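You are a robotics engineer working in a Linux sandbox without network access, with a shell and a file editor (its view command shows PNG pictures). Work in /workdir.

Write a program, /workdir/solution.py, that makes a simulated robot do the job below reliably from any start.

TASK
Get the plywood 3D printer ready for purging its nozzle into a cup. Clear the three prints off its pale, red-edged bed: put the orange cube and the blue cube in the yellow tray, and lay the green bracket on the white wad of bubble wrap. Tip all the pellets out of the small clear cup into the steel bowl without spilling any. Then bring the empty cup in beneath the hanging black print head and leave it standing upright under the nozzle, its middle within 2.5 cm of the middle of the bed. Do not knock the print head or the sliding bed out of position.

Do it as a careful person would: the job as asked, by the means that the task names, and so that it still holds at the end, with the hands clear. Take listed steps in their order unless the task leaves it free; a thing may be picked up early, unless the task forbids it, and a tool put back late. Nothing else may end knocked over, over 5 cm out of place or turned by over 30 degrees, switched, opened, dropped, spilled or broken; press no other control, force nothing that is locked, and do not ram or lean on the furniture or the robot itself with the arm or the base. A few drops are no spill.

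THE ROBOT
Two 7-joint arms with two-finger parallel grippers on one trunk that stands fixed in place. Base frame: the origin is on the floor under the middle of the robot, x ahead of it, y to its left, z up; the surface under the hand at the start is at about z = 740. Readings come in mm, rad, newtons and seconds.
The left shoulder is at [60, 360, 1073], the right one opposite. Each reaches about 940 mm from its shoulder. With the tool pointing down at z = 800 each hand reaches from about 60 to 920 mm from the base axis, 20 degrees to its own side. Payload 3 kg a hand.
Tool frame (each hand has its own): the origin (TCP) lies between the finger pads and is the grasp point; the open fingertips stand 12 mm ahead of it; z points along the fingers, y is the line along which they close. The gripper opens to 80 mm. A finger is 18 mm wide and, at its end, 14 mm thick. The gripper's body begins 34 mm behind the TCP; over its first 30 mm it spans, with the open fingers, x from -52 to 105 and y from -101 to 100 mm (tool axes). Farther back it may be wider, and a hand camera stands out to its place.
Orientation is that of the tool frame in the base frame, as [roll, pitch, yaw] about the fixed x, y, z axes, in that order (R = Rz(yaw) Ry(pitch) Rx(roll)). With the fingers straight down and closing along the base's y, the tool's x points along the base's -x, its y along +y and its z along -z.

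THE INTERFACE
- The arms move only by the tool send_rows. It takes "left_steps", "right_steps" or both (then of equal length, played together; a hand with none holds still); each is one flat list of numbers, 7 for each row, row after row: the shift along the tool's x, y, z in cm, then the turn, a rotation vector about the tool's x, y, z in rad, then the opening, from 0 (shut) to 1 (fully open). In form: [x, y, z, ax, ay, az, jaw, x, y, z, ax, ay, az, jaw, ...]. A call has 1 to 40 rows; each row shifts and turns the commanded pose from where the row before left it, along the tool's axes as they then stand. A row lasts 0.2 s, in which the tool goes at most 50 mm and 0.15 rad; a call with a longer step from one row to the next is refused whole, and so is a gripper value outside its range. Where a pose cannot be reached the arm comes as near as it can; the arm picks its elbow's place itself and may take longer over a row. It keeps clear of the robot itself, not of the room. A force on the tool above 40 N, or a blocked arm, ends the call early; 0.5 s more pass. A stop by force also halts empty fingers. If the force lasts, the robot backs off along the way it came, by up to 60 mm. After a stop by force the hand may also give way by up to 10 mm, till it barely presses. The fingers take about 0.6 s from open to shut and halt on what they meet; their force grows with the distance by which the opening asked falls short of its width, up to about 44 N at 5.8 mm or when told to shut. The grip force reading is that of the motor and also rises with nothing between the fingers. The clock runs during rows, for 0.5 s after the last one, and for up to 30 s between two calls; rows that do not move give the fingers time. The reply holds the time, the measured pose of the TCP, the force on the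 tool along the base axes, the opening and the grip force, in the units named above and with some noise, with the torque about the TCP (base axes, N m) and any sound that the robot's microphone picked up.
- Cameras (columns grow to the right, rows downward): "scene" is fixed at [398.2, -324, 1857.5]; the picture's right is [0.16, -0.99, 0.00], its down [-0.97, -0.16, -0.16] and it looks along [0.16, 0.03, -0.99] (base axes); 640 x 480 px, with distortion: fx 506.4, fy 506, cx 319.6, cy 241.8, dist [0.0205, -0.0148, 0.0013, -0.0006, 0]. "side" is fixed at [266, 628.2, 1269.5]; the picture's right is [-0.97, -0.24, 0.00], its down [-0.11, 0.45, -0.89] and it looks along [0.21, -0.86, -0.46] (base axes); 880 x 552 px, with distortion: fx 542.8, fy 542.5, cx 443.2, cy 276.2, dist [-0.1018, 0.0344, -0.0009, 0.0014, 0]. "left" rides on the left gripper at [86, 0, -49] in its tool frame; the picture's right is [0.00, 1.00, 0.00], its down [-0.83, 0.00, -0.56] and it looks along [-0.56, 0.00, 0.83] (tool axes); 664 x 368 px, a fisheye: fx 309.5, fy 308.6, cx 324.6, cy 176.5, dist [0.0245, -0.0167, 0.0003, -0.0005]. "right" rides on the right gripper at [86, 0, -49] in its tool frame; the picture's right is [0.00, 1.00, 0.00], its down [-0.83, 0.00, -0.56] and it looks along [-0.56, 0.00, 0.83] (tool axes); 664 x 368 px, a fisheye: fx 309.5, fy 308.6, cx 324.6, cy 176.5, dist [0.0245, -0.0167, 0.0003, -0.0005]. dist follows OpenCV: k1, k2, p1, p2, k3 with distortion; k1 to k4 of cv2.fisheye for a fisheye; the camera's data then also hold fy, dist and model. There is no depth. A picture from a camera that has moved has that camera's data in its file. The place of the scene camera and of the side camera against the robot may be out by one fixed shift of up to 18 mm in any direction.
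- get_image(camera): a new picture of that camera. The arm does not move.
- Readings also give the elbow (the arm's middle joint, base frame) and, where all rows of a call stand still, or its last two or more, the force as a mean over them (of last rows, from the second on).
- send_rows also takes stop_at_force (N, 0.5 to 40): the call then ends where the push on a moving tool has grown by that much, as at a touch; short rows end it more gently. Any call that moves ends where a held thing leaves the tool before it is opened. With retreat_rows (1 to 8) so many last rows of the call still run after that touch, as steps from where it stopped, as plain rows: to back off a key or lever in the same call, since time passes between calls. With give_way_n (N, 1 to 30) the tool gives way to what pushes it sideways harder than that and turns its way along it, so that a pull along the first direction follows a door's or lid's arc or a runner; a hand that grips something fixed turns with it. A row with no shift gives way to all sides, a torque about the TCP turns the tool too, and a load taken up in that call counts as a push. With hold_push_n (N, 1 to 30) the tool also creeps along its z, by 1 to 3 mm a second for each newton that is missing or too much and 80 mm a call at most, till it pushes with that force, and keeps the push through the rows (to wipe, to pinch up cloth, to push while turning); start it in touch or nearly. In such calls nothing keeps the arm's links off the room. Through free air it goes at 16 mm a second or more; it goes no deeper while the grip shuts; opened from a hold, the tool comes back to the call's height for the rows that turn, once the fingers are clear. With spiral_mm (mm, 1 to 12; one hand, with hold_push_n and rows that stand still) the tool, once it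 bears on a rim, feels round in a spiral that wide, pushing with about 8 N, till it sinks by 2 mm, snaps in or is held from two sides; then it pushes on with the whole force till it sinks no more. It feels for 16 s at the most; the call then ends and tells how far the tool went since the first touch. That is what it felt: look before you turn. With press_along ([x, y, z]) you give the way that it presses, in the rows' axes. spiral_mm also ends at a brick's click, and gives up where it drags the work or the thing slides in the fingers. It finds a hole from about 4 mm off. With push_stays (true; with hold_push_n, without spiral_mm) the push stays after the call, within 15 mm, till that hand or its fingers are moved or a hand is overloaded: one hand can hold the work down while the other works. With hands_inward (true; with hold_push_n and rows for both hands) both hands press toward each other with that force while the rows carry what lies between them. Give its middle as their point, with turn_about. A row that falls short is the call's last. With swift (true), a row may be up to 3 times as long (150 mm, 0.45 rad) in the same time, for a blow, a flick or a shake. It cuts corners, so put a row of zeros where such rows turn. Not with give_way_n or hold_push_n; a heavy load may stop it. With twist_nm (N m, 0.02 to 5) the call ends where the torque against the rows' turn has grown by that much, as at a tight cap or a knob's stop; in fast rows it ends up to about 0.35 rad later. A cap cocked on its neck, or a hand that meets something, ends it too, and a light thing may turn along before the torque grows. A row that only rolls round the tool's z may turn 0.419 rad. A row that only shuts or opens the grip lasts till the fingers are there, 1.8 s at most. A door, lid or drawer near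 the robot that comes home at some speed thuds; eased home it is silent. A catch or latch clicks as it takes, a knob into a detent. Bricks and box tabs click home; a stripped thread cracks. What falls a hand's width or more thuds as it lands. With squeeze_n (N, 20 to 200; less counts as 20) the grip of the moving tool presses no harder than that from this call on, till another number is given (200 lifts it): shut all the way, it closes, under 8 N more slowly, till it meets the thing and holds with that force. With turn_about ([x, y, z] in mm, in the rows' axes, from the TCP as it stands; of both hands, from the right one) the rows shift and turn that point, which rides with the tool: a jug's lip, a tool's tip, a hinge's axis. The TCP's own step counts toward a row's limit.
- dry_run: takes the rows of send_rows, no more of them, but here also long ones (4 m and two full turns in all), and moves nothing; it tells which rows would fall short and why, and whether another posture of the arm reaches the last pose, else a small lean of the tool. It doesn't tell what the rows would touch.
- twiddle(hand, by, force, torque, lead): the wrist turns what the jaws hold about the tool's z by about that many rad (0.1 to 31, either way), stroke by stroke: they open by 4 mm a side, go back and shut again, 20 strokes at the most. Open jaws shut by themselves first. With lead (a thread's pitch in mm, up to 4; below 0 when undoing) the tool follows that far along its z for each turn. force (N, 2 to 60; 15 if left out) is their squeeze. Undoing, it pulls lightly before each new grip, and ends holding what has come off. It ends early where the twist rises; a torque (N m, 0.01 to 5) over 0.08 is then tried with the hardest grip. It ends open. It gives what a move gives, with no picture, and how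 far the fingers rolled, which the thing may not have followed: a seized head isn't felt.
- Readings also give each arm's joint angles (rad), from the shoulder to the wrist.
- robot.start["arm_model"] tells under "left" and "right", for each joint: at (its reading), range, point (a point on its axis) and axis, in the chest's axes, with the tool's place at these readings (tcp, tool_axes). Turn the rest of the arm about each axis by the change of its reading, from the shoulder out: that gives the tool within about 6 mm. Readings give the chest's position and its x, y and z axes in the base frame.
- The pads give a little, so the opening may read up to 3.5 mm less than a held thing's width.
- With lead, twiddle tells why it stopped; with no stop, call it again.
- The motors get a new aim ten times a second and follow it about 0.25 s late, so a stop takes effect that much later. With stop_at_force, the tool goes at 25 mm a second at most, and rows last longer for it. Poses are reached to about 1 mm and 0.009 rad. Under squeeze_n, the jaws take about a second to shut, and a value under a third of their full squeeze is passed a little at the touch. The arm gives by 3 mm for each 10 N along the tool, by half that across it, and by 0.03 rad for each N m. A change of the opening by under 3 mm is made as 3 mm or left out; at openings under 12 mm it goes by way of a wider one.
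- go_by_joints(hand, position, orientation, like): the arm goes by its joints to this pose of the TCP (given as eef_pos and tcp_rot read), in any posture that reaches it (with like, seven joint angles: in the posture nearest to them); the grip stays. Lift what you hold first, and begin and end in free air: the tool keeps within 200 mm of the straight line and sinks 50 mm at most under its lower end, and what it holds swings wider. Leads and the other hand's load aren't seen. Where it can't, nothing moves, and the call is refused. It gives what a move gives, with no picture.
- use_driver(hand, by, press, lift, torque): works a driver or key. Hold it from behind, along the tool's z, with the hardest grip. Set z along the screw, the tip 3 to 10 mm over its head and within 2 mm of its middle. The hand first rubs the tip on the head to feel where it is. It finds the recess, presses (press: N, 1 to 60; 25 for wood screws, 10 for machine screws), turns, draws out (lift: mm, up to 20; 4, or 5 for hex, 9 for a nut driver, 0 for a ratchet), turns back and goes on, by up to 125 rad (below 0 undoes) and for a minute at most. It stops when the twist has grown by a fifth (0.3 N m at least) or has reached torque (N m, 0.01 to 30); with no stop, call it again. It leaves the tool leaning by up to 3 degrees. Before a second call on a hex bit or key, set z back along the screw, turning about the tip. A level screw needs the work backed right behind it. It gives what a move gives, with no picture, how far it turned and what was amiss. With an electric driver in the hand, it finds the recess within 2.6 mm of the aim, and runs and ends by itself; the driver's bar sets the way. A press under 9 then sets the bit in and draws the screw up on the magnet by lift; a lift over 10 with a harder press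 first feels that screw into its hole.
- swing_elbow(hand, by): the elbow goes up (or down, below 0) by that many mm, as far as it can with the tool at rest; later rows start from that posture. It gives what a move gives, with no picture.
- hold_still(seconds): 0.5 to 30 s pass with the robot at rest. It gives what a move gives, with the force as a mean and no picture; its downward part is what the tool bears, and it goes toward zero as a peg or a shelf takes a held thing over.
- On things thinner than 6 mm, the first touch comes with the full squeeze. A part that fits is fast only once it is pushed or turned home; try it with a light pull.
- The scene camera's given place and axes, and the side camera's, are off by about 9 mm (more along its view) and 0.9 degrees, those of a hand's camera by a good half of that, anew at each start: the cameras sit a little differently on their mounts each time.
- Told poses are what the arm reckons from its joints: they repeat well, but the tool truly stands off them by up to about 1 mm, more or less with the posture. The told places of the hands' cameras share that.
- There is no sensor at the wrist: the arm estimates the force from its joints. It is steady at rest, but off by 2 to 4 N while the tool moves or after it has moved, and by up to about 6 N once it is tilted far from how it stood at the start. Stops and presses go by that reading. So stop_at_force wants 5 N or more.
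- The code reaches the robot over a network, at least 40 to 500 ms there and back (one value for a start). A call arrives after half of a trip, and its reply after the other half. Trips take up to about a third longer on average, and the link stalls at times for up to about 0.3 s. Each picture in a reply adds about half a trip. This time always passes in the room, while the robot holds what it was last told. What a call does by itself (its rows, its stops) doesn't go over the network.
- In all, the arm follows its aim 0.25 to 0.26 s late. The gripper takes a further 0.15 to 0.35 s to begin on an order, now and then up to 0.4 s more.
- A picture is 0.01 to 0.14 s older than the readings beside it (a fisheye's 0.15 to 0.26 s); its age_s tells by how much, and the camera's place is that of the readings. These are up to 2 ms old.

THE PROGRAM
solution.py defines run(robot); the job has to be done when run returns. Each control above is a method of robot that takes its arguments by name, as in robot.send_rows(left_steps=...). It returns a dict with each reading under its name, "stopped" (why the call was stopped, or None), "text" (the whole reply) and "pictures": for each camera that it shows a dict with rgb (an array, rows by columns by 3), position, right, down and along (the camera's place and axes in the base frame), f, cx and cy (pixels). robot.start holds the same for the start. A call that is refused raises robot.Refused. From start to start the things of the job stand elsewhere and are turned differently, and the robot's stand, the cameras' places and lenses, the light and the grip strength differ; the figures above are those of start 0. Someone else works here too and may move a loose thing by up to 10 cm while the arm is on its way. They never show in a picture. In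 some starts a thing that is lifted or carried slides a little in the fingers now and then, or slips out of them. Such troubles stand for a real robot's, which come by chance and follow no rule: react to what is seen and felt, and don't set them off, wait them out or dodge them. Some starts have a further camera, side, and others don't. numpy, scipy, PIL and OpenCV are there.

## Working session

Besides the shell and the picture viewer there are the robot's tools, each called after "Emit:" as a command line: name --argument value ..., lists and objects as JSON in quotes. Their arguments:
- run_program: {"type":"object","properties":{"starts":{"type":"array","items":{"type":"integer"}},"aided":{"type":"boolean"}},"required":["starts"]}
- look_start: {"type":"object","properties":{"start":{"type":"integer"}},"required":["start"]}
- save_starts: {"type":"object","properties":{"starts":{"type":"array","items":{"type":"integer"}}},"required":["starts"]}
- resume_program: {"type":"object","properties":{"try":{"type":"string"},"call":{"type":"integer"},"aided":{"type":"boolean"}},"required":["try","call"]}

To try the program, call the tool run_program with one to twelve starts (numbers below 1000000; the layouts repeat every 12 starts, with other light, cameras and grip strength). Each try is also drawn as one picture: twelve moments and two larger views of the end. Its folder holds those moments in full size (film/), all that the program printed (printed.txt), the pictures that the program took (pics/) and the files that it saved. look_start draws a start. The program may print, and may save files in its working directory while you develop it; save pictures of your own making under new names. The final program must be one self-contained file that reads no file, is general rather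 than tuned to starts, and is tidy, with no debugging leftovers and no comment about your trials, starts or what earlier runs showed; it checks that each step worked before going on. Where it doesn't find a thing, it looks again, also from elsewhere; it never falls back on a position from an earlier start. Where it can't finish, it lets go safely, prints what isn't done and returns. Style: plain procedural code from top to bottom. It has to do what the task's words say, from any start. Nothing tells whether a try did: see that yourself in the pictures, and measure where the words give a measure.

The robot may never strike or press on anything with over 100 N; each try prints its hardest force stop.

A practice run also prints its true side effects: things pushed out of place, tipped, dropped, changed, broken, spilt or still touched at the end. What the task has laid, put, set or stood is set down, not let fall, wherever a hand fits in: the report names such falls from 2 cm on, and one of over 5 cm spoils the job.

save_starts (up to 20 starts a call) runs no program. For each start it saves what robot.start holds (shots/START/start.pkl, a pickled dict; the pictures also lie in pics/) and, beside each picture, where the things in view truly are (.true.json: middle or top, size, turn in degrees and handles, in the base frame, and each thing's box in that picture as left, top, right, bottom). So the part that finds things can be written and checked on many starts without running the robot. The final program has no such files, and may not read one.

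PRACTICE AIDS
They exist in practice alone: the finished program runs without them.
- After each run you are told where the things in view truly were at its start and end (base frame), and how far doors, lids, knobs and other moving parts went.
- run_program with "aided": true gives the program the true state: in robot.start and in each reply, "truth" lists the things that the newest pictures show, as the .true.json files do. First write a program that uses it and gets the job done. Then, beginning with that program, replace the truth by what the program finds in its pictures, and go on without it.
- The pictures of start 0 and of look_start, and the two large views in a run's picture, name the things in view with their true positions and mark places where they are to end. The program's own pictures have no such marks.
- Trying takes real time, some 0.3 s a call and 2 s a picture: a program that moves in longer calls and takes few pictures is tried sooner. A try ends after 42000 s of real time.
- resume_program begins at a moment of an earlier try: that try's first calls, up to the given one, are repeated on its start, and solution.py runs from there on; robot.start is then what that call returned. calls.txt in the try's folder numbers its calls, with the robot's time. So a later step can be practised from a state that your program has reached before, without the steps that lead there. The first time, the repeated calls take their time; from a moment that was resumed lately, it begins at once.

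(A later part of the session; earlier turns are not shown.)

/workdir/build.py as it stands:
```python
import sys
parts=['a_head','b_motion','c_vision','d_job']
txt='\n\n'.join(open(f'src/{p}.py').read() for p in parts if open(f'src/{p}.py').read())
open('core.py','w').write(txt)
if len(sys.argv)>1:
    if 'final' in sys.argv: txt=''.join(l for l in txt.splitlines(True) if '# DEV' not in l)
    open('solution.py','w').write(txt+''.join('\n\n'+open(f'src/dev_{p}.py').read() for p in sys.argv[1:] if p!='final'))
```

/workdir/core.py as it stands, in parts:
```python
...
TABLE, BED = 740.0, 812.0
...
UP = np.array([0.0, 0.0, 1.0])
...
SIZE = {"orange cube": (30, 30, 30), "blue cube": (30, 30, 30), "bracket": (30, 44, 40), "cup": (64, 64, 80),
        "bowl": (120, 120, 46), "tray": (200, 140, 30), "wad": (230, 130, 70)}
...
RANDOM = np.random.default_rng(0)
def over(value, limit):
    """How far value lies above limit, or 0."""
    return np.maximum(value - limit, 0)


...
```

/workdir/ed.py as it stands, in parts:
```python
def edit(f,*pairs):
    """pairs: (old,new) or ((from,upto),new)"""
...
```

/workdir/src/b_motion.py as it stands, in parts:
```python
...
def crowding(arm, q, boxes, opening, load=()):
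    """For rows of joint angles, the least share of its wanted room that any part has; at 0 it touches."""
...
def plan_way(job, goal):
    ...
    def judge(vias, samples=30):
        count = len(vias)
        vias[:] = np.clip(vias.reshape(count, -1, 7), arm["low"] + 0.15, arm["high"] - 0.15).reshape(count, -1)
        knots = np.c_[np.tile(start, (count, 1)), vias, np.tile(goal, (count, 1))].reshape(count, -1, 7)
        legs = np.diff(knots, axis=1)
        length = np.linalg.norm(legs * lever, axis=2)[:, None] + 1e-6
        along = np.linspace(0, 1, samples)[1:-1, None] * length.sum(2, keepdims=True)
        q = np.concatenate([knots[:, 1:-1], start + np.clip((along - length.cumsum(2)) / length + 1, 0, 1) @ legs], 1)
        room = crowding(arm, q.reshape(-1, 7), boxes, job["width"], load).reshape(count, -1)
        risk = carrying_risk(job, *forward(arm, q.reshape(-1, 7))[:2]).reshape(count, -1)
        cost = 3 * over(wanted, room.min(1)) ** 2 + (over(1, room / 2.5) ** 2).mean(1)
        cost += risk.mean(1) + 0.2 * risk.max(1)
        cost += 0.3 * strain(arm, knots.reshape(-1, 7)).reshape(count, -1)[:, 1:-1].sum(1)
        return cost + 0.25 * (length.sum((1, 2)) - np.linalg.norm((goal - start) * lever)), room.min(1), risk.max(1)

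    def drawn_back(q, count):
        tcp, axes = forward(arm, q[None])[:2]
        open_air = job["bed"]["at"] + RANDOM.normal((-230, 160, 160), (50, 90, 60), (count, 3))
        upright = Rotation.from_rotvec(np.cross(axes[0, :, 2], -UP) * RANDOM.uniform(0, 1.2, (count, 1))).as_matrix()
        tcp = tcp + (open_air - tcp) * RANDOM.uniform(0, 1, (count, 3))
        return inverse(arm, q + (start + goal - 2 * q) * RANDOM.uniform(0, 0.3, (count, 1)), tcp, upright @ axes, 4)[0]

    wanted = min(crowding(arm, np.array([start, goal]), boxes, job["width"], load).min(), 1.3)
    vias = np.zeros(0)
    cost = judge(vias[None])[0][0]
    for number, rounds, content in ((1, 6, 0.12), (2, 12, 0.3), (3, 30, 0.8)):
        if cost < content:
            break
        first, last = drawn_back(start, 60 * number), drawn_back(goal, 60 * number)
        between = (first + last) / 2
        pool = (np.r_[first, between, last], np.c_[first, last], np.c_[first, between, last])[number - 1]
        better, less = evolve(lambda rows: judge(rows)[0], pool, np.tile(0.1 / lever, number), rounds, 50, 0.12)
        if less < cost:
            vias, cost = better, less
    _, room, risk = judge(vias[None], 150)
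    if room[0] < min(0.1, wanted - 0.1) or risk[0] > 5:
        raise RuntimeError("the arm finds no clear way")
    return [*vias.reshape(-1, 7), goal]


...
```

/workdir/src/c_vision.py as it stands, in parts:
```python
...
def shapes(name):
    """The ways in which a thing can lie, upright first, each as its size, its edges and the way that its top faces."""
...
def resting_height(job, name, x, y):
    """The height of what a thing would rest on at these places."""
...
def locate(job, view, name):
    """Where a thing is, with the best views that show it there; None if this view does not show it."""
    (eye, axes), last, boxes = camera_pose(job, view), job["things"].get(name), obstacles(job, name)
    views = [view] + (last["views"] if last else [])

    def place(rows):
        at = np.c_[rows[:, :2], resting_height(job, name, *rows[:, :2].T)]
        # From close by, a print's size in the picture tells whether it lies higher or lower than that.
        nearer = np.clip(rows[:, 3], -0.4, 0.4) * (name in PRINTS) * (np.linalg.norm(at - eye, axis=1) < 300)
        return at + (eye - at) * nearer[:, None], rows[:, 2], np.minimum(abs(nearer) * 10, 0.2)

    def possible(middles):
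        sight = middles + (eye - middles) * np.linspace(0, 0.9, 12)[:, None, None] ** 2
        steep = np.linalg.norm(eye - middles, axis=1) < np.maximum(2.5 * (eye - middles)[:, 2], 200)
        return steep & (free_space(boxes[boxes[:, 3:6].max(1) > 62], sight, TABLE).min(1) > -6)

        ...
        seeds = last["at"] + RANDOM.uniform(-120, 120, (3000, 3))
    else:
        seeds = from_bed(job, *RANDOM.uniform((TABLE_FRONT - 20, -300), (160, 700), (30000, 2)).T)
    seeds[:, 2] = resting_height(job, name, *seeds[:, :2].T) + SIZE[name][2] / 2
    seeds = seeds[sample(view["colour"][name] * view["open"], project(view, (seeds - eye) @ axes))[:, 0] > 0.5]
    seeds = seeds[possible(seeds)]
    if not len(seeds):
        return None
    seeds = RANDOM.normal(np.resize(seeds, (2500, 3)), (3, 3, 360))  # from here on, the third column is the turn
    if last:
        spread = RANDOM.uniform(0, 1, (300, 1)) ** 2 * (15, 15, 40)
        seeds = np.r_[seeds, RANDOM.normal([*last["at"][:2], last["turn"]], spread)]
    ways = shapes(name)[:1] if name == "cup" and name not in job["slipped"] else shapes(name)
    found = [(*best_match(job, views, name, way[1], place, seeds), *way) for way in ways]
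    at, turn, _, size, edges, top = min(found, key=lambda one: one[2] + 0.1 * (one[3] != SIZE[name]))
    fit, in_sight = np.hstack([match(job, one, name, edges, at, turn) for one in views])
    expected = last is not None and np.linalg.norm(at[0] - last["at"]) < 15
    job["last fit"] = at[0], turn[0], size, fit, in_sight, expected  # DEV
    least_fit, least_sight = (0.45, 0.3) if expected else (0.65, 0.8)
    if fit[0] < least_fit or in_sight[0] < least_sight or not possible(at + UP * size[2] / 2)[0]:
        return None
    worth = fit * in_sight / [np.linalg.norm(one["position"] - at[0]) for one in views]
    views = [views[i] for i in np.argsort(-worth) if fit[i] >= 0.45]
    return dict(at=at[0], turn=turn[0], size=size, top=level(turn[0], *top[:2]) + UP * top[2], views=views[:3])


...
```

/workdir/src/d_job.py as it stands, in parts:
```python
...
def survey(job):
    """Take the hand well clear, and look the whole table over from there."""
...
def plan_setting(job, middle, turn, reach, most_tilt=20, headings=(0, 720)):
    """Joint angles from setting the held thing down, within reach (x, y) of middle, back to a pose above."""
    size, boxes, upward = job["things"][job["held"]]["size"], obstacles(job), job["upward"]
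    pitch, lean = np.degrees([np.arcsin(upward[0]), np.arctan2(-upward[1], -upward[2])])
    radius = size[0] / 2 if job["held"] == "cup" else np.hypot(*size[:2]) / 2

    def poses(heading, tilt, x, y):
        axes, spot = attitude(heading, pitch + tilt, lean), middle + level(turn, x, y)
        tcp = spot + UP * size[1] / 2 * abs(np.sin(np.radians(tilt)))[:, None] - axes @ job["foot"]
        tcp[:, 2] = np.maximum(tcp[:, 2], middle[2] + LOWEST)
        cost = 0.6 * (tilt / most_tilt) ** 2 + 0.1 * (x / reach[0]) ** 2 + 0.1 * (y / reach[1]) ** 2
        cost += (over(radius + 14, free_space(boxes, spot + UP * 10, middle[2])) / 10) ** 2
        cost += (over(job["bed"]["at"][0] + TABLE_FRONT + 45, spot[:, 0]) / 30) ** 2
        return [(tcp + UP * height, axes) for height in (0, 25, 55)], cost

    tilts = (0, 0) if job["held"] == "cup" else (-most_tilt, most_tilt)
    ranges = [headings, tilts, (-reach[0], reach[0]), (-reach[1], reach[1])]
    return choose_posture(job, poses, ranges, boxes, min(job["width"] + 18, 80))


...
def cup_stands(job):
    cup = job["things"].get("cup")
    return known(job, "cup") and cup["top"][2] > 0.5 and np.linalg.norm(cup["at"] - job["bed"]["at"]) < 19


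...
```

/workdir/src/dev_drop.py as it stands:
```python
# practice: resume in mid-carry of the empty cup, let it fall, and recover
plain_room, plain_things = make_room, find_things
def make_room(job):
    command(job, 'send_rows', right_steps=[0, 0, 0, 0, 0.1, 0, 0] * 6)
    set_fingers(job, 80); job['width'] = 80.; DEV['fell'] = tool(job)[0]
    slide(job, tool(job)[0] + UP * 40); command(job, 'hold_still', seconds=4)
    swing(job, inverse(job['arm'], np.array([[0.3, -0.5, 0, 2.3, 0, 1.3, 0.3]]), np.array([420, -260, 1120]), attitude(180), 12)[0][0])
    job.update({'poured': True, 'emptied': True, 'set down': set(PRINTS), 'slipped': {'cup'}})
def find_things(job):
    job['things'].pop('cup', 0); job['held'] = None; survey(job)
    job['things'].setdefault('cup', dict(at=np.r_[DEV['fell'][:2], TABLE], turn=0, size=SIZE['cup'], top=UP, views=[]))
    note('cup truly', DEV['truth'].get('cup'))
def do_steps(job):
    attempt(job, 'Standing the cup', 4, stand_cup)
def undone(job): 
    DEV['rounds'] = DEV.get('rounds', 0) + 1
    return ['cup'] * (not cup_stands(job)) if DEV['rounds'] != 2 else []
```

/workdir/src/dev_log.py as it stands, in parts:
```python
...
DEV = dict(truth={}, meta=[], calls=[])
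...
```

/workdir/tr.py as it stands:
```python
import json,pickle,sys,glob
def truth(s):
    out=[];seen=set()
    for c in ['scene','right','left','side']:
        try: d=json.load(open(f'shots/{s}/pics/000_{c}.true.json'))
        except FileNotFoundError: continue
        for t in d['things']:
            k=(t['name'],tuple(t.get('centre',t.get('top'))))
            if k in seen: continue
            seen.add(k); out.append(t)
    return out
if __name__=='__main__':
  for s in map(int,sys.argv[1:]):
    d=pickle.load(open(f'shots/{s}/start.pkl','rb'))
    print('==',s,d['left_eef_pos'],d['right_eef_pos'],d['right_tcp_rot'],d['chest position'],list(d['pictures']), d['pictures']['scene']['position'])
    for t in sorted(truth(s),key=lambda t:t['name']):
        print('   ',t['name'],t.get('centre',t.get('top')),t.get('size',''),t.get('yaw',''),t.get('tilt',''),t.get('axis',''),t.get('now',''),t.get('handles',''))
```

```bash
cd /workdir && python3 - <<'E'
from ed import edit
edit('src/c_vision.py',
("""    views = [view] + (last["views"] if last else [])

    def place(rows):
        at = np.c_[rows[:, :2], resting""","""    views = [view] + (last["views"] if last else [])
    fallen_cup = name == "cup" and name in job["slipped"]  # it may lie on its side, and is faint against the bed

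    def place(rows):
        at = np.c_[rows[:, :2], resting"""),
("""    seeds = RANDOM.normal(np.resize(seeds, (2500, 3)), (3, 3, 360))  # from here on, the third column is the turn
""","""    seeds = RANDOM.normal(np.resize(seeds, (15000 if fallen_cup else 2500, 3)), (3, 3, 360))  # now x, y and turn
"""),
("""    ways = shapes(name)[:1] if name == "cup" and name not in job["slipped"] else shapes(name)
""","""    ways = shapes(name)[:1] if name == "cup" and not fallen_cup else shapes(name)
"""),
("""if expected else (0.65, 0.8)""","""if expected else (0.55 if fallen_cup and at[0, 2] > TABLE else 0.65, 0.8)"""))
edit('src/dev_drop.py',(", 'slipped': {'cup'}})","})\n    job['things']['cup'] = dict(at=np.r_[DEV['fell'][:2], BED], turn=0, size=(120, 120, 80), top=UP, views=[])"),
("job['things'].pop('cup', 0); job['held'] = None; survey(job)\n    job['things'].setdefault('cup', dict(at=np.r_[DEV['fell'][:2], TABLE], turn=0, size=SIZE['cup'], top=UP, views=[]))",
"job['held'] = None; survey(job); job['slipped'].add('cup')\n    job['things']['cup'] = dict(at=np.r_[DEV['fell'][:2], resting_height(job, 'cup', *DEV['fell'][:2, None])], turn=0, size=SIZE['cup'], top=UP, views=[])"))
E
python3 build.py log drop; grep -h "#14[1-6] " runs/014_start47/log.txt | cut -c1-110;  grep -h "#1\(59\|60\|61\|62\) " runs/014_start42/log.txt | cut -c1-110; grep -h "#16[6-9] " runs/014_start38/log.txt | cut -c1-110
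```

```text
      #142 saw tray [-298.  602.  740.] 6  fit 0.64/0.73 err [-0.  0.  0.] -0
      #142 saw bowl [-290.  417.  740.] -102  fit 0.90/1.00 err [-1. -0.  0.] -0
      #142 saw orange cube [-302.  605.  743.] -30  fit 0.86/1.00 err [-1. -0. -1.] -1
      #142 saw blue cube [-251.  586.  743.] 24  fit 0.45/0.81 err [-1.  2. -1.] -2
275.1 #143 go_b [546.1, -235.4, 913.3] w62.4 F[0.0, 1.6, -0.9] q[0.8, 0.09, -0.54, 2.47, 0.08, 0.48, -0.48] de
276.7 #144 go_b [566.7, -334.8, 930.7] w62.4 F[0.0, 2.3, -3.2] q[0.73, 0.06, -0.67, 2.47, -0.1, 0.47, -0.06] d
278.6 #145 go_b [626.6, -409.2, 897.1] w62.4 F[0.3, 0.6, -0.5] q[0.88, 0.42, -0.92, 2.39, -0.1, 0.16, 0.51] de
280.4 #146 go_b [687.1, -452.7, 931.0] w62.4 F[0.8, 1.7, 0.2] q[0.99, 0.76, -1.1, 2.31, -0.0, -0.16, 0.96] dev
275.7 #159 go_b [552.3, -172.1, 892.7] w62.7 F[1.0, 0.9, -0.7] q[1.0, 0.21, -0.62, 2.46, -0.32, 0.26, 0.44] de
277.2 #160 go_b [636.9, -280.4, 909.1] w62.7 F[0.6, -0.3, -1.9] q[0.95, 0.36, -0.81, 2.34, -0.5, 0.19, 0.94] d
278.8 #161 go_b [695.4, -396.4, 947.6] w62.7 F[-0.5, -0.3, -1.1] q[0.92, 0.52, -1.02, 2.21, -0.66, 0.12, 1.44]
279.9 #162 go_b [737.9, -404.4, 930.1] w62.7 F[-1.3, 0.4, -2.8] q[0.86, 0.72, -1.01, 2.06, -0.74, 0.05, 1.61] 
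278.4 #166 go_b [576.9, -183.6, 899.2] w62.2 F[-0.3, 0.3, -1.7] q[1.25, 0.34, -0.87, 2.34, 0.18, 0.44, -0.84] 
280.0 #167 go_b [645.6, -258.7, 905.9] w62.2 F[0.3, 0.9, -0.8] q[1.1, 0.46, -0.88, 2.28, 0.04, 0.26, -0.19] de
281.6 #168 go_b [698.7, -332.9, 918.5] w62.2 F[0.5, 0.8, -3.1] q[1.01, 0.61, -0.94, 2.21, -0.02, 0.09, 0.39] d
283.2 #169 go_b [735.3, -401.1, 932.0] w62.2 F[-0.3, 1.5, -2.7] q[0.92, 0.76, -1.0, 2.15, -0.07, -0.09, 0.95] 
```

```bash
cd /workdir && sed -i 's/0, 0.1, 0, 0\] \* 6/0, 0.1, 0, 0] * 5/' src/dev_drop.py && python3 build.py log drop
```

```text
(no output)
```

Emit:
resume_program --try "014_start47" --call 145 --aided true

```text
start 47: the program ran to its end; ended at 470 s after 92 calls; force stops 0; side effects: pellet cup tipped; picture: runs/023_start47/film.png
truly, at the start (base frame, mm): test cube middle [663.0, -473.0, 827.0], turned 67.0 degrees; kitting tray floor top [397.0, 147.0, 743.0], turned -174.0 degrees; test cube middle [676.0, -549.0, 827.0], turned 124.0 degrees; printed bracket middle [578.0, -509.0, 832.0], turned -95.0 degrees; wad of bubble wrap middle [287.0, -484.0, 775.0], turned -98.0 degrees; pellet cup middle [349.0, -216.0, 780.0], turned -105.0 degrees; sorting bowl middle [406.0, -38.0, 763.0], turned -128.0 degrees; plywood printer bed middle [695.0, -455.0, 804.0], slid to 60.0 (shut -60.0, open 60.0); bike load selector dial middle [186.0, -591.0, 1100.0], turned to 0.0 degrees (shut 0.0, open 120.0); small carton middle [421.0, -362.0, 782.0], turned -90.0 degrees; packed sleeping bag middle [835.0, 0.0, 1103.0], turned -90.0 degrees; plywood printer print head middle [676.0, -455.0, 1132.0], slid to 0.0 (shut -120.0, open 120.0); plywood printer power switch middle [739.0, -283.0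, 1034.0], turned to -0.0 degrees (shut 0.0, open 50.0); plywood printer gantry middle [709.0, -460.0, 1130.0], slid to 240.0 (shut 0.0, open 250.0); ear muffs middle [485.0, -623.0, 809.0], turned -20.0 degrees; camping carton middle [795.0, 20.0, 849.0], turned -90.0 degrees
truly, at the end (base frame, mm): test cube middle [394.0, 150.0, 759.0], turned 151.0 degrees; kitting tray floor top [397.0, 147.0, 743.0], turned -174.0 degrees; test cube middle [444.0, 129.0, 759.0], turned 116.0 degrees; printed bracket middle [284.0, -475.0, 827.0], turned -157.0 degrees; wad of bubble wrap middle [287.0, -484.0, 775.0], turned -98.0 degrees; pellet cup middle [448.0, -144.0, 770.0], turned 178.0 degrees; sorting bowl middle [406.0, -38.0, 763.0], turned -128.0 degrees; plywood printer bed middle [695.0, -455.0, 804.0], slid to 60.0 (shut -60.0, open 60.0); small carton middle [421.0, -362.0, 782.0], turned -90.0 degrees; plywood printer power switch middle [739.0, -283.0, 1034.0], turned to -0.0 degrees (shut 0.0, open 50.0); plywood printer print head middle [676.0, -455.0, 1132.0], slid to 0.0 (shut -120.0, open 120.0); plywood printer gantry middle [709.0, -460.0, 1130.0], slid to 240.0 (shut 0.0, open 250.0); bike load selector dial middle [186.0, -591.0, 1100.0], turned to 0.0 degrees (shut 0.0, open 120.0)
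truly, parts that move: plywood printer bed slides from -60 (shut) to 60 (open) mm: 60 at the start, 60 to 60 on the way, 60 at the end; bike load selector dial turns from 0 (shut) to 120 (open) degrees: 0 at the start, 0 to 0 on the way, 0 at the end; plywood printer print head slides from -120 (shut) to 120 (open) mm: 0 at the start, 0 to 0 on the way, 0 at the end; plywood printer power switch turns from 0 (shut) to 50 (open) degrees: -0 at the start, -0 to -0 on the way, -0 at the end; plywood printer gantry slides from 0 (shut) to 250 (open) mm: 240 at the start, 240 to 240 on the way, 240 at the end; plywood printer home button slides from 0 (shut) to 3 (open) mm: -0 at the start, -0 to -0 on the way, -0 at the end
278.6 #1 send_rows None [625.7, -408.9, 897.1] [-0.2, 0.6, -1.2] 62.4 {'the right wrist leant on something, up to 14 N': ''}
280.5 #2 send_rows None [625.6, -408.8, 897.1] [0.2, 0.4, -1.0] 79.5 {'the right wrist leant on something, up to 22 N': ''}
282.3 #3 send_rows stopped in row 2 (right hand): the arm was blocked; the commanded pose is now the measured one [624.2, -409.6, 898.8] [-0.3, 0.6, -1.2] 79.5 {'the right wrist leant on something, up to 33 N': ''}
293.4 MOVED cup [620.0, -411.0, 875.0] 10.0 -> [642.0, -409.0, 842.0] 68.0 88 tcp [ 420. -260. 1120.]
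321.3 bed [ 694.9 -456.1  812. ] -0.4 [6.1 0.1 4.4 0.  0.9 0.4]
      #31 saw tray [-295.  606.  740.] -175  fit 0.86/1.00 err [3. 3. 0.] -1
      #31 saw orange cube [-300.  609.  743.] -119  fit 0.88/1.00 err [ 1.  3. -1.] 0
      #31 saw blue cube [-249.  590.  743.] 25  fit 0.85/1.00 err [ 2.  5. -1.] -1
334.2 cup truly {'name': 'pellet cup', 'centre': [642.0, -409.0, 842.0], 'size': [64.0, 62.0, 80.0], 'yaw': 68.0, 'tilt': 88, 'foot_top_z': [802.0, 883.0]}
      #61 saw cup [-48.  44. 812.] -103 [63. 82. 63.] fit 0.59/0.96 err [ 5. -3. 10.] 0
398.1 sides cup [[1.0, -0.2, 0.0]] [63. 82. 63.] true tilt 88
Standing the cup: the arm has no room there.
Standing the cup: the arm has no room there.
Standing the cup: the arm has no room there.
Standing the cup: the arm has no room there.
460.9 lies cup [448.0, -144.0, 770.0] 88
Not done: cup
cpu 59
```

```bash
cd /workdir && sed -n '/sides cup/,$p' runs/023_start47/log.txt | grep -v "saw \(tray\|wad\|bowl\|orange\|blue\|bracket\)\| no " | cut -c1-130 | head -30
```

```text
398.1 sides cup [[1.0, -0.2, 0.0]] [63. 82. 63.] true tilt 88
    plan_grasp [526.  -22.6  -0.7  31.    0. ]
405.4 #62 go_b [573.5, -406.1, 929.1] w79.5 F[-0.6, 1.7, 0.3] q[0.08, 0.07, -0.16, 2.45, -0.06, 0.45, 0.51] dev elbow 7 wrist 2 
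406.9 #63 go_b [646.1, -412.5, 893.0] w79.5 F[-0.2, 0.3, -0.8] q[-0.2, 0.31, 0.07, 2.33, -0.4, 0.13, 0.5] dev elbow 0 wrist 1 
      #65 saw cup [-52.  48. 812.] -104 [63. 82. 63.] fit 0.58/1.00 err [ 0.  1. 10.] 0
    plan_grasp [165.8 -20.   -0.   33.6   0.4]
413.2 #66 go_b [582.3, -393.9, 906.9] w79.5 F[0.0, 1.0, -0.8] q[-0.03, 0.13, -0.07, 2.52, -0.35, 0.17, 0.49] dev elbow 1 wrist 1 
414.5 #67 go_b [636.2, -407.2, 895.0] w79.5 F[0.2, 1.6, -0.6] q[0.03, 0.28, -0.12, 2.35, -0.14, 0.18, 0.3] dev elbow 1 wrist 1 
      #69 saw cup [-52.  47. 812.] -104 [63. 82. 63.] fit 0.56/1.00 err [ 0.  0. 10.] -0
422.2 #70 send [641.6, -408.6, 845.8] w79.5 F[1.2, 1.0, -0.3] q[0.03, 0.41, -0.13, 2.32, -0.14, 0.07, 0.31]  
424.4 #71 send [641.6, -408.6, 846.0] w60.8 F[1.6, 1.1, 0.2] q[0.03, 0.41, -0.13, 2.32, -0.14, 0.07, 0.31]  
426.8 #72 send [635.6, -407.0, 895.6] w60.8 F[0.2, 1.6, -1.1] q[0.04, 0.28, -0.13, 2.35, -0.14, 0.17, 0.3]  
--- Letting go
    plan_setting [287.6   0.   43.9 -67. ]
434.9 #73 go_b [605.6, -303.8, 898.3] w60.8 F[-0.6, -0.1, -1.2] q[0.12, 0.2, -0.0, 2.42, 0.14, 0.24, -0.13] dev elbow 0 wrist 0 
436.6 #74 go_b [553.6, -206.8, 901.4] w60.8 F[-0.2, -0.4, -1.3] q[0.17, 0.13, 0.14, 2.48, 0.42, 0.32, -0.57] dev elbow 2 wrist 0 
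438.2 #75 go_b [482.9, -120.0, 904.4] w60.8 F[0.1, 0.4, -1.7] q[0.2, 0.06, 0.31, 2.54, 0.7, 0.39, -1.0] dev elbow 4 wrist 2 
439.8 #76 go_b [400.1, -49.9, 909.6] w60.8 F[-1.7, 0.4, -1.5] q[0.29, -0.01, 0.43, 2.6, 1.01, 0.47, -1.46] dev elbow 5 wrist 1 
441.7 #77 go_b [451.3, -142.2, 829.2] w60.8 F[-1.3, -0.8, -1.7] q[0.22, 0.22, 0.25, 2.54, 0.76, 0.43, -2.11] dev elbow 1 wrist 1 
444.3 #78 send [451.1, -142.1, 787.7] w60.8 F[0.2, 1.0, -1.6] q[0.2, 0.35, 0.28, 2.51, 0.84, 0.34, -2.21]  
446.5 #79 send [451.2, -142.7, 774.1] w60.8 F[-0.6, 1.1, -1.4] q[0.19, 0.4, 0.3, 2.49, 0.86, 0.31, -2.24]  
448.1 #80 send [451.2, -142.7, 774.0] w78.8 F[-0.8, 0.9, -1.2] q[0.19, 0.4, 0.3, 2.49, 0.86, 0.31, -2.24]  
450.1 #81 send [450.6, -142.7, 829.6] w78.8 F[-0.4, 0.9, -2.4] q[0.21, 0.22, 0.26, 2.55, 0.76, 0.43, -2.12]  
    look_at [656.9  15.8  -6.2   1.1   2.1  29.3]
451.9 #82 go_b [452.5, -65.4, 890.0] w78.8 F[0.9, -1.7, -0.9] q[0.25, 0.13, 0.36, 2.48, 0.62, 0.5, -2.44] dev elbow 1 wrist 1 
453.3 #83 go_b [434.5, 6.3, 954.9] w78.8 F[-0.7, -0.6, -2.7] q[0.3, 0.04, 0.44, 2.41, 0.49, 0.55, -2.74] dev elbow 0 wrist 1 
454.9 #84 go_b [435.1, -16.1, 941.9] w78.8 F[0.6, 0.4, -1.0] q[0.3, 0.05, 0.4, 2.4, 0.28, 0.63, -2.34] dev elbow 1 wrist 1 
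456.5 #85 go_b [439.9, -44.3, 929.8] w78.8 F[-0.5, 1.1, 0.0] q[0.32, 0.07, 0.36, 2.39, 0.06, 0.71, -1.93] dev elbow 1 wrist 0 
458.0 #86 go_b [449.0, -78.2, 920.4] w78.8 F[0.4, 1.6, -1.0] q[0.33, 0.08, 0.32, 2.38, -0.16, 0.78, -1.53] dev elbow 1 wrist 1 
459.5 #87 go_b [462.4, -114.5, 914.5] w78.8 F[0.8, 2.2, -2.1] q[0.35, 0.1, 0.27, 2.37, -0.37, 0.87, -1.14] dev elbow 3 wrist 1 
```

```bash
cd /workdir && python3 - <<'E'
from ed import edit
edit('src/d_job.py',("""    tilts = (0, 0) if job["held"] == "cup" else (-most_tilt, most_tilt)
""","""    tilts = (0, 0) if job["foot"] @ upward < -50 else (-most_tilt, most_tilt)  # a tall thing has to come down level
"""))
edit('src/dev_drop.py',("""    return ['cup'] * (not cup_stands(job)) if DEV['rounds'] != 2 else []""","""    return ['cup'] * (not cup_stands(job)) if DEV['rounds'] != 1 else ['all']"""))
E
python3 build.py log drop
```

```text
(no output)
```

Emit:
resume_program --try "014_start47" --call 145 --aided true

```text
start 47: the program ran to its end; ended at 501 s after 107 calls; force stops 0; side effects: none; picture: runs/024_start47/film.png
truly, at the start (base frame, mm): test cube middle [663.0, -473.0, 827.0], turned 67.0 degrees; kitting tray floor top [397.0, 147.0, 743.0], turned -174.0 degrees; test cube middle [676.0, -549.0, 827.0], turned 124.0 degrees; printed bracket middle [578.0, -509.0, 832.0], turned -95.0 degrees; wad of bubble wrap middle [287.0, -484.0, 775.0], turned -98.0 degrees; pellet cup middle [349.0, -216.0, 780.0], turned -105.0 degrees; sorting bowl middle [406.0, -38.0, 763.0], turned -128.0 degrees; plywood printer bed middle [695.0, -455.0, 804.0], slid to 60.0 (shut -60.0, open 60.0); bike load selector dial middle [186.0, -591.0, 1100.0], turned to 0.0 degrees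 (shut 0.0, open 120.0); small carton middle [421.0, -362.0, 782.0], turned -90.0 degrees; packed sleeping bag middle [835.0, 0.0, 1103.0], turned -90.0 degrees; plywood printer print head middle [676.0, -455.0, 1132.0], slid to 0.0 (shut -120.0, open 120.0); plywood printer power switch middle [739.0, -283.0, 1034.0], turned to -0.0 degrees (shut 0.0, open 50.0); plywood printer gantry middle [709.0, -460.0, 1130.0], slid to 240.0 (shut 0.0, open 250.0); ear muffs middle [485.0, -623.0, 809.0], turned -20.0 degrees; camping carton middle [795.0, 20.0, 849.0], turned -90.0 degrees
truly, at the end (base frame, mm): test cube middle [394.0, 150.0, 759.0], turned 151.0 degrees; kitting tray floor top [397.0, 147.0, 743.0], turned -174.0 degrees; test cube middle [444.0, 129.0, 759.0], turned 116.0 degrees; printed bracket middle [284.0, -475.0, 827.0], turned -157.0 degrees; wad of bubble wrap middle [287.0, -484.0, 775.0], turned -98.0 degrees; pellet cup middle [691.0, -457.0, 852.0], turned -86.0 degrees; sorting bowl middle [406.0, -38.0, 763.0], turned -128.0 degrees; plywood printer bed middle [695.0, -455.0, 804.0], slid to 60.0 (shut -60.0, open 60.0); small carton middle [421.0, -362.0, 782.0], turned -90.0 degrees; plywood printer power switch middle [739.0, -283.0, 1034.0], turned to -0.0 degrees (shut 0.0, open 50.0); plywood printer print head middle [676.0, -455.0, 1132.0], slid to 0.0 (shut -120.0, open 120.0); plywood printer gantry middle [709.0, -460.0, 1130.0], slid to 240.0 (shut 0.0, open 250.0)
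truly, parts that move: plywood printer bed slides from -60 (shut) to 60 (open) mm: 60 at the start, 60 to 60 on the way, 60 at the end; bike load selector dial turns from 0 (shut) to 120 (open) degrees: 0 at the start, 0 to 0 on the way, 0 at the end; plywood printer print head slides from -120 (shut) to 120 (open) mm: 0 at the start, 0 to 0 on the way, 0 at the end; plywood printer power switch turns from 0 (shut) to 50 (open) degrees: -0 at the start, -0 to -0 on the way, -0 at the end; plywood printer gantry slides from 0 (shut) to 250 (open) mm: 240 at the start, 240 to 240 on the way, 240 at the end; plywood printer home button slides from 0 (shut) to 3 (open) mm: -0 at the start, -0 to -0 on the way, -0 at the end
278.6 #1 send_rows None [625.7, -408.9, 897.1] [-0.2, 0.6, -1.2] 62.4 {'the right wrist leant on something, up to 14 N': ''}
280.5 #2 send_rows None [625.6, -408.8, 897.1] [0.2, 0.4, -1.0] 79.5 {'the right wrist leant on something, up to 22 N': ''}
282.3 #3 send_rows stopped in row 2 (right hand): the arm was blocked; the commanded pose is now the measured one [624.2, -409.6, 898.8] [-0.3, 0.6, -1.2] 79.5 {'the right wrist leant on something, up to 33 N': ''}
293.4 MOVED cup [620.0, -411.0, 875.0] 10.0 -> [642.0, -409.0, 842.0] 68.0 88 tcp [ 420. -260. 1120.]
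      #21 saw cup [-70.  46. 812.] 4  fit 0.52/0.51 err [-17.  -1.  10.] 0
315.7 bed [ 694.9 -455.3  812. ] -0.2 [ 5.5 -0.5  4.5  0.   0.9  0.2]
323.5 cup truly {'name': 'pellet cup', 'centre': [642.0, -409.0, 842.0], 'size': [64.0, 62.0, 80.0], 'yaw': 68.0, 'tilt': 88, 'foot_top_z': [802.0, 883.0]}
      #34 saw cup [-53.  46. 812.] -102 [63. 82. 63.] fit 0.61/1.00 err [-0. -1. 10.] -0
342.1 sides cup [[1.0, -0.2, 0.0]] [63. 82. 63.] true tilt 88
388.2 lies cup [606.0, -367.0, 842.0] 88
      #55 saw cup [-90.  89. 812.] 48 [63. 82. 63.] fit 0.63/1.00 err [-1.  1.  9.] 0
388.2 sides cup [[-0.7, 0.7, 0.0]] [63. 82. 63.] true tilt 88
434.6 lies cup [626.0, -459.0, 852.0] 0
489.9 lies cup [691.0, -457.0, 852.0] 0
Done.
cpu 49
```

```bash
cd /workdir; (TIP=1 python3 mock.py 12 16 > tmp/m0.txt 2>&1 & python3 mock.py 17 28 > tmp/m1.txt 2>&1; wait); grep -v "^  calls" tmp/m0.txt tmp/m1.txt -h | cut -c1-200; python3 build.py final; awk 'length>120' solution.py | wc -l; grep -c DEV solution.py; wc -l solution.py; python3 -m pyflakes solution.py 2>&1 | head -3; cp solution.py tmp/final_v2.py; rm -rf src_v12; cp -r src src_v12; md5sum solution.py
```

```text
== 12 Done.
    [':rows:desk 0.27']
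== 13 Done.
    [':rows:desk 0.00']
== 14 Done.
    ['setting5:go:bar 0.52']
== 15 Done.
    ['grasp4:go:head 0.39', 'grasp4:rows:head 0.39', 'grasp4:rows:bed 0.48', 'grasp4:rows:head 0.39', 'setting4:go:head 0.39']
== 16 Righting the bracket: the arm has no room there.
Done.
    ['roll0:go:head 0.48', 'roll0:rows:head 0.48', 'roll0:rows:desk 0.48', 'roll0:rows:head 0.48', 'setting0:go:head 0.48', 'roll3:go:head 0.52', 'roll3:rows:desk 0.52', 'roll3:rows:desk 0.52', 'roll3
== 17 Done.
    [':rows:desk 0.21']
== 18 Done.
    []
== 19 Done.
    [':rows:desk 0.51']
== 20 Done.
    ['grasp3:go:sideR 0.22', 'grasp3:rows:sideR 0.22', 'grasp3:rows:sideR 0.20', 'grasp3:rows:sideR 0.20', 'setting3:go:sideR -0.79', 'setting3:go:console 0.51', 'setting3:rows:console 0.51', 'setting
== 21 Done.
    []
== 22 Done.
    []
== 23 Clearing the orange cube: the arm has no room there.
Clearing the orange cube: the arm has no room there.
Clearing the orange cube: the arm has no room there.
Clearing the orange cube: the arm has no room there.
Clearing the orange cube: the arm has no room there.
Done.
    ['setting3:go:sideR 0.54']
== 24 Done.
    [':rows:desk 0.35', 'grasp1:rows:sideR 0.32', 'grasp1:rows:thing5 0.33', 'grasp1:rows:thing5 0.33']
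== 25 Done.
    []
== 26 Done.
    [':rows:desk 0.50']
== 27 Done.
    [':rows:desk -0.09']
== 28 Done.
    [':rows:desk 0.27']
0
0
1166 solution.py
python3.13: No module named pyflakes
d8c622dd6222da3d54b4a6902593854c  solution.py
```

```bash
cd /workdir && python3 - <<'E'
from ed import edit
edit('src/b_motion.py',
("""        cost = 3 * over(wanted, room.min(1)) ** 2 + (over(1, room / 2.5) ** 2).mean(1)
""","""        # A tight end excuses a lack of room only close to it.
        from_ends = np.linalg.norm((q[:, :, None] - (start, goal)) * lever, axis=3)
        wanted = np.minimum((end_room + 6 * from_ends).min(2), np.clip(end_room.min(), 0.5, 1.3))
        cost = 3 * over(wanted, room).max(1) ** 2 + (over(1, room / 2.5) ** 2).mean(1)
"""),
("""        return cost + 0.25 * (length.sum((1, 2)) - np.linalg.norm((goal - start) * lever)), room.min(1), risk.max(1)
""","""        cost += 0.25 * (length.sum((1, 2)) - np.linalg.norm((goal - start) * lever))
        return cost, ((room > np.minimum(wanted - 0.3, 0.1)) & (risk < 5)).all(1)
"""),
("""    wanted = min(crowding(arm, np.array([start, goal]), boxes, job["width"], load).min(), 1.3)
""","""    end_room = crowding(arm, np.array([start, goal]), boxes, job["width"], load)
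"""),
("""    _, room, risk = judge(vias[None], 150)
    if room[0] < min(0.1, wanted - 0.1) or risk[0] > 5:
""","""    if not judge(vias[None], 150)[1][0]:
"""))
E
python3 build.py; (TIP=1 python3 mock.py 14 20 > tmp/m0.txt 2>&1 & (python3 mock.py 20 24; python3 mock.py 29 42) > tmp/m1.txt 2>&1; wait); grep -v "^  calls" tmp/m0.txt tmp/m1.txt -h | sed "s/':rows:desk [-0-9.]*'//" | uniq | cut -c1-220
```

```text
== 14 Done.
    ['setting5:go:wire2 0.47']
== 15 Done.
    ['grasp4:go:head 0.28', 'grasp4:rows:bar 0.25', 'grasp4:rows:bed 0.43', 'grasp4:rows:bar 0.25', 'setting4:go:head 0.28']
== 16 Righting the bracket: the arm has no room there.
Done.
    ['roll0:go:head 0.48', 'roll0:rows:head 0.48', 'roll0:rows:desk 0.48', 'roll0:rows:head 0.48', 'setting0:go:head 0.48', 'roll3:go:head 0.36', 'roll3:rows:desk 0.36', 'roll3:rows:desk 0.36', 'roll3:rows:desk 0.36', 's
== 17 Done.
    [, 'look_at0:go:desk 0.46', 'roll0:rows:desk 0.46', 'grasp1:go:desk 0.46', 'setting1:go:head 0.55', 'setting1:rows:bar 0.55', 'setting1:rows:bar 0.55', 'setting1:rows:bar 0.55', 'setting1:rows:head 0.55', 'look_at1:g
== 18 Done.
    ['grasp4:go:head 0.18', 'grasp4:rows:head 0.24', 'grasp4:rows:desk 0.25', 'grasp4:rows:head 0.24', 'setting4:go:head 0.24']
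== 19 Done.
    [, 'roll0:go:bar 0.12', 'roll0:rows:bar 0.12', 'roll0:rows:head 0.45', 'roll0:rows:bar 0.12', 'setting0:go:bar 0.12', 'grasp3:go:head 0.32', 'grasp3:rows:head 0.28', 'grasp3:rows:desk 0.37', 'grasp3:rows:head 0.28', 
== 20 Done.
    ['setting4:go:sideR -0.44']
== 20 Done.
    ['grasp3:rows:sideR 0.49', 'grasp3:rows:sideR 0.03', 'grasp3:rows:sideR 0.03', 'setting3:go:sideR -0.31']
== 21 Done.
    ['setting2:rows:thing0 0.55', 'setting2:rows:thing1 0.55', 'setting2:rows:thing1 0.55']
== 22 Done.
    []
== 23 Clearing the orange cube: the arm has no room there.
Clearing the orange cube: the arm has no room there.
Done.
    ['grasp3:rows:sideR 0.55', 'grasp3:rows:sideR 0.55', 'grasp3:rows:sideR 0.55']
== 24 Done.
    [, 'grasp1:rows:sideR 0.33', 'grasp1:rows:thing5 0.33', 'grasp1:rows:thing5 0.33']
== 29 Done.
    []
== 30 Done.
    []
== 31 Done.
    []
== 32 Done.
    []
== 33 Done.
    []
== 34 Done.
    []
== 35 Done.
    ['grasp2:go:head 0.21', 'grasp2:rows:head 0.21', 'grasp2:rows:sideL 0.22', 'grasp2:rows:head 0.21', 'setting2:go:head 0.21']
== 36 Done.
    []
== 37 Done.
    [, 'pour4:go:camp 0.54']
== 38 Done.
    ['grasp3:go:sideR 0.20', 'grasp3:rows:sideR 0.23', 'grasp3:rows:sideR 0.23', 'grasp3:rows:sideR 0.23', 'setting3:go:sideR -0.21']
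== 39 Done.
    []
== 40 Done.
    []
== 41 Done.
    [, 'grasp1:rows:thing5 0.34', 'grasp1:rows:thing5 0.34', 'grasp1:rows:thing5 0.34']
== 42 Done.
    []
```

```bash
cd /workdir && sed -i 's/np.minimum(wanted - 0.3, 0.1)/np.minimum(wanted - 0.1, 0.1)/' src/b_motion.py && python3 build.py; ((for s in 20 38 20 38 35 24; do python3 mock.py $s $s; done; TIP=1 python3 mock.py 18 20) > tmp/m0.txt 2>&1 & python3 mock.py 0 11 > tmp/m1.txt 2>&1; wait); grep -v "^  " tmp/m0.txt tmp/m1.txt -h | tr '\n' ' '; grep -o "cpu [0-9]*" tmp/m1.txt | tr '\n' ' '; python3 build.py final; awk 'length>120' solution.py | wc -l; grep -c DEV solution.py; cp solution.py tmp/final_v2.py; rm -rf src_v12; cp -r src src_v12; md5sum solution.py
```

```text
== 20 Done. == 38 Done. == 20 Done. == 38 Done. == 35 Done. == 24 Done. == 18 Done. == 19 Done. == 20 Done. == 0 Done. == 1 Done. == 2 Done. == 3 Done. == 4 Done. == 5 Done. == 6 Done. == 7 Done. == 8 Done. == 9 Done. == 10 Done. == 11 Done. cpu 9 cpu 11 cpu 12 cpu 10 cpu 12 cpu 11 cpu 11 cpu 14 cpu 12 cpu 10 cpu 12 cpu 10 0
0
892918f98a0a269229bf8ec5784632cf  solution.py
```

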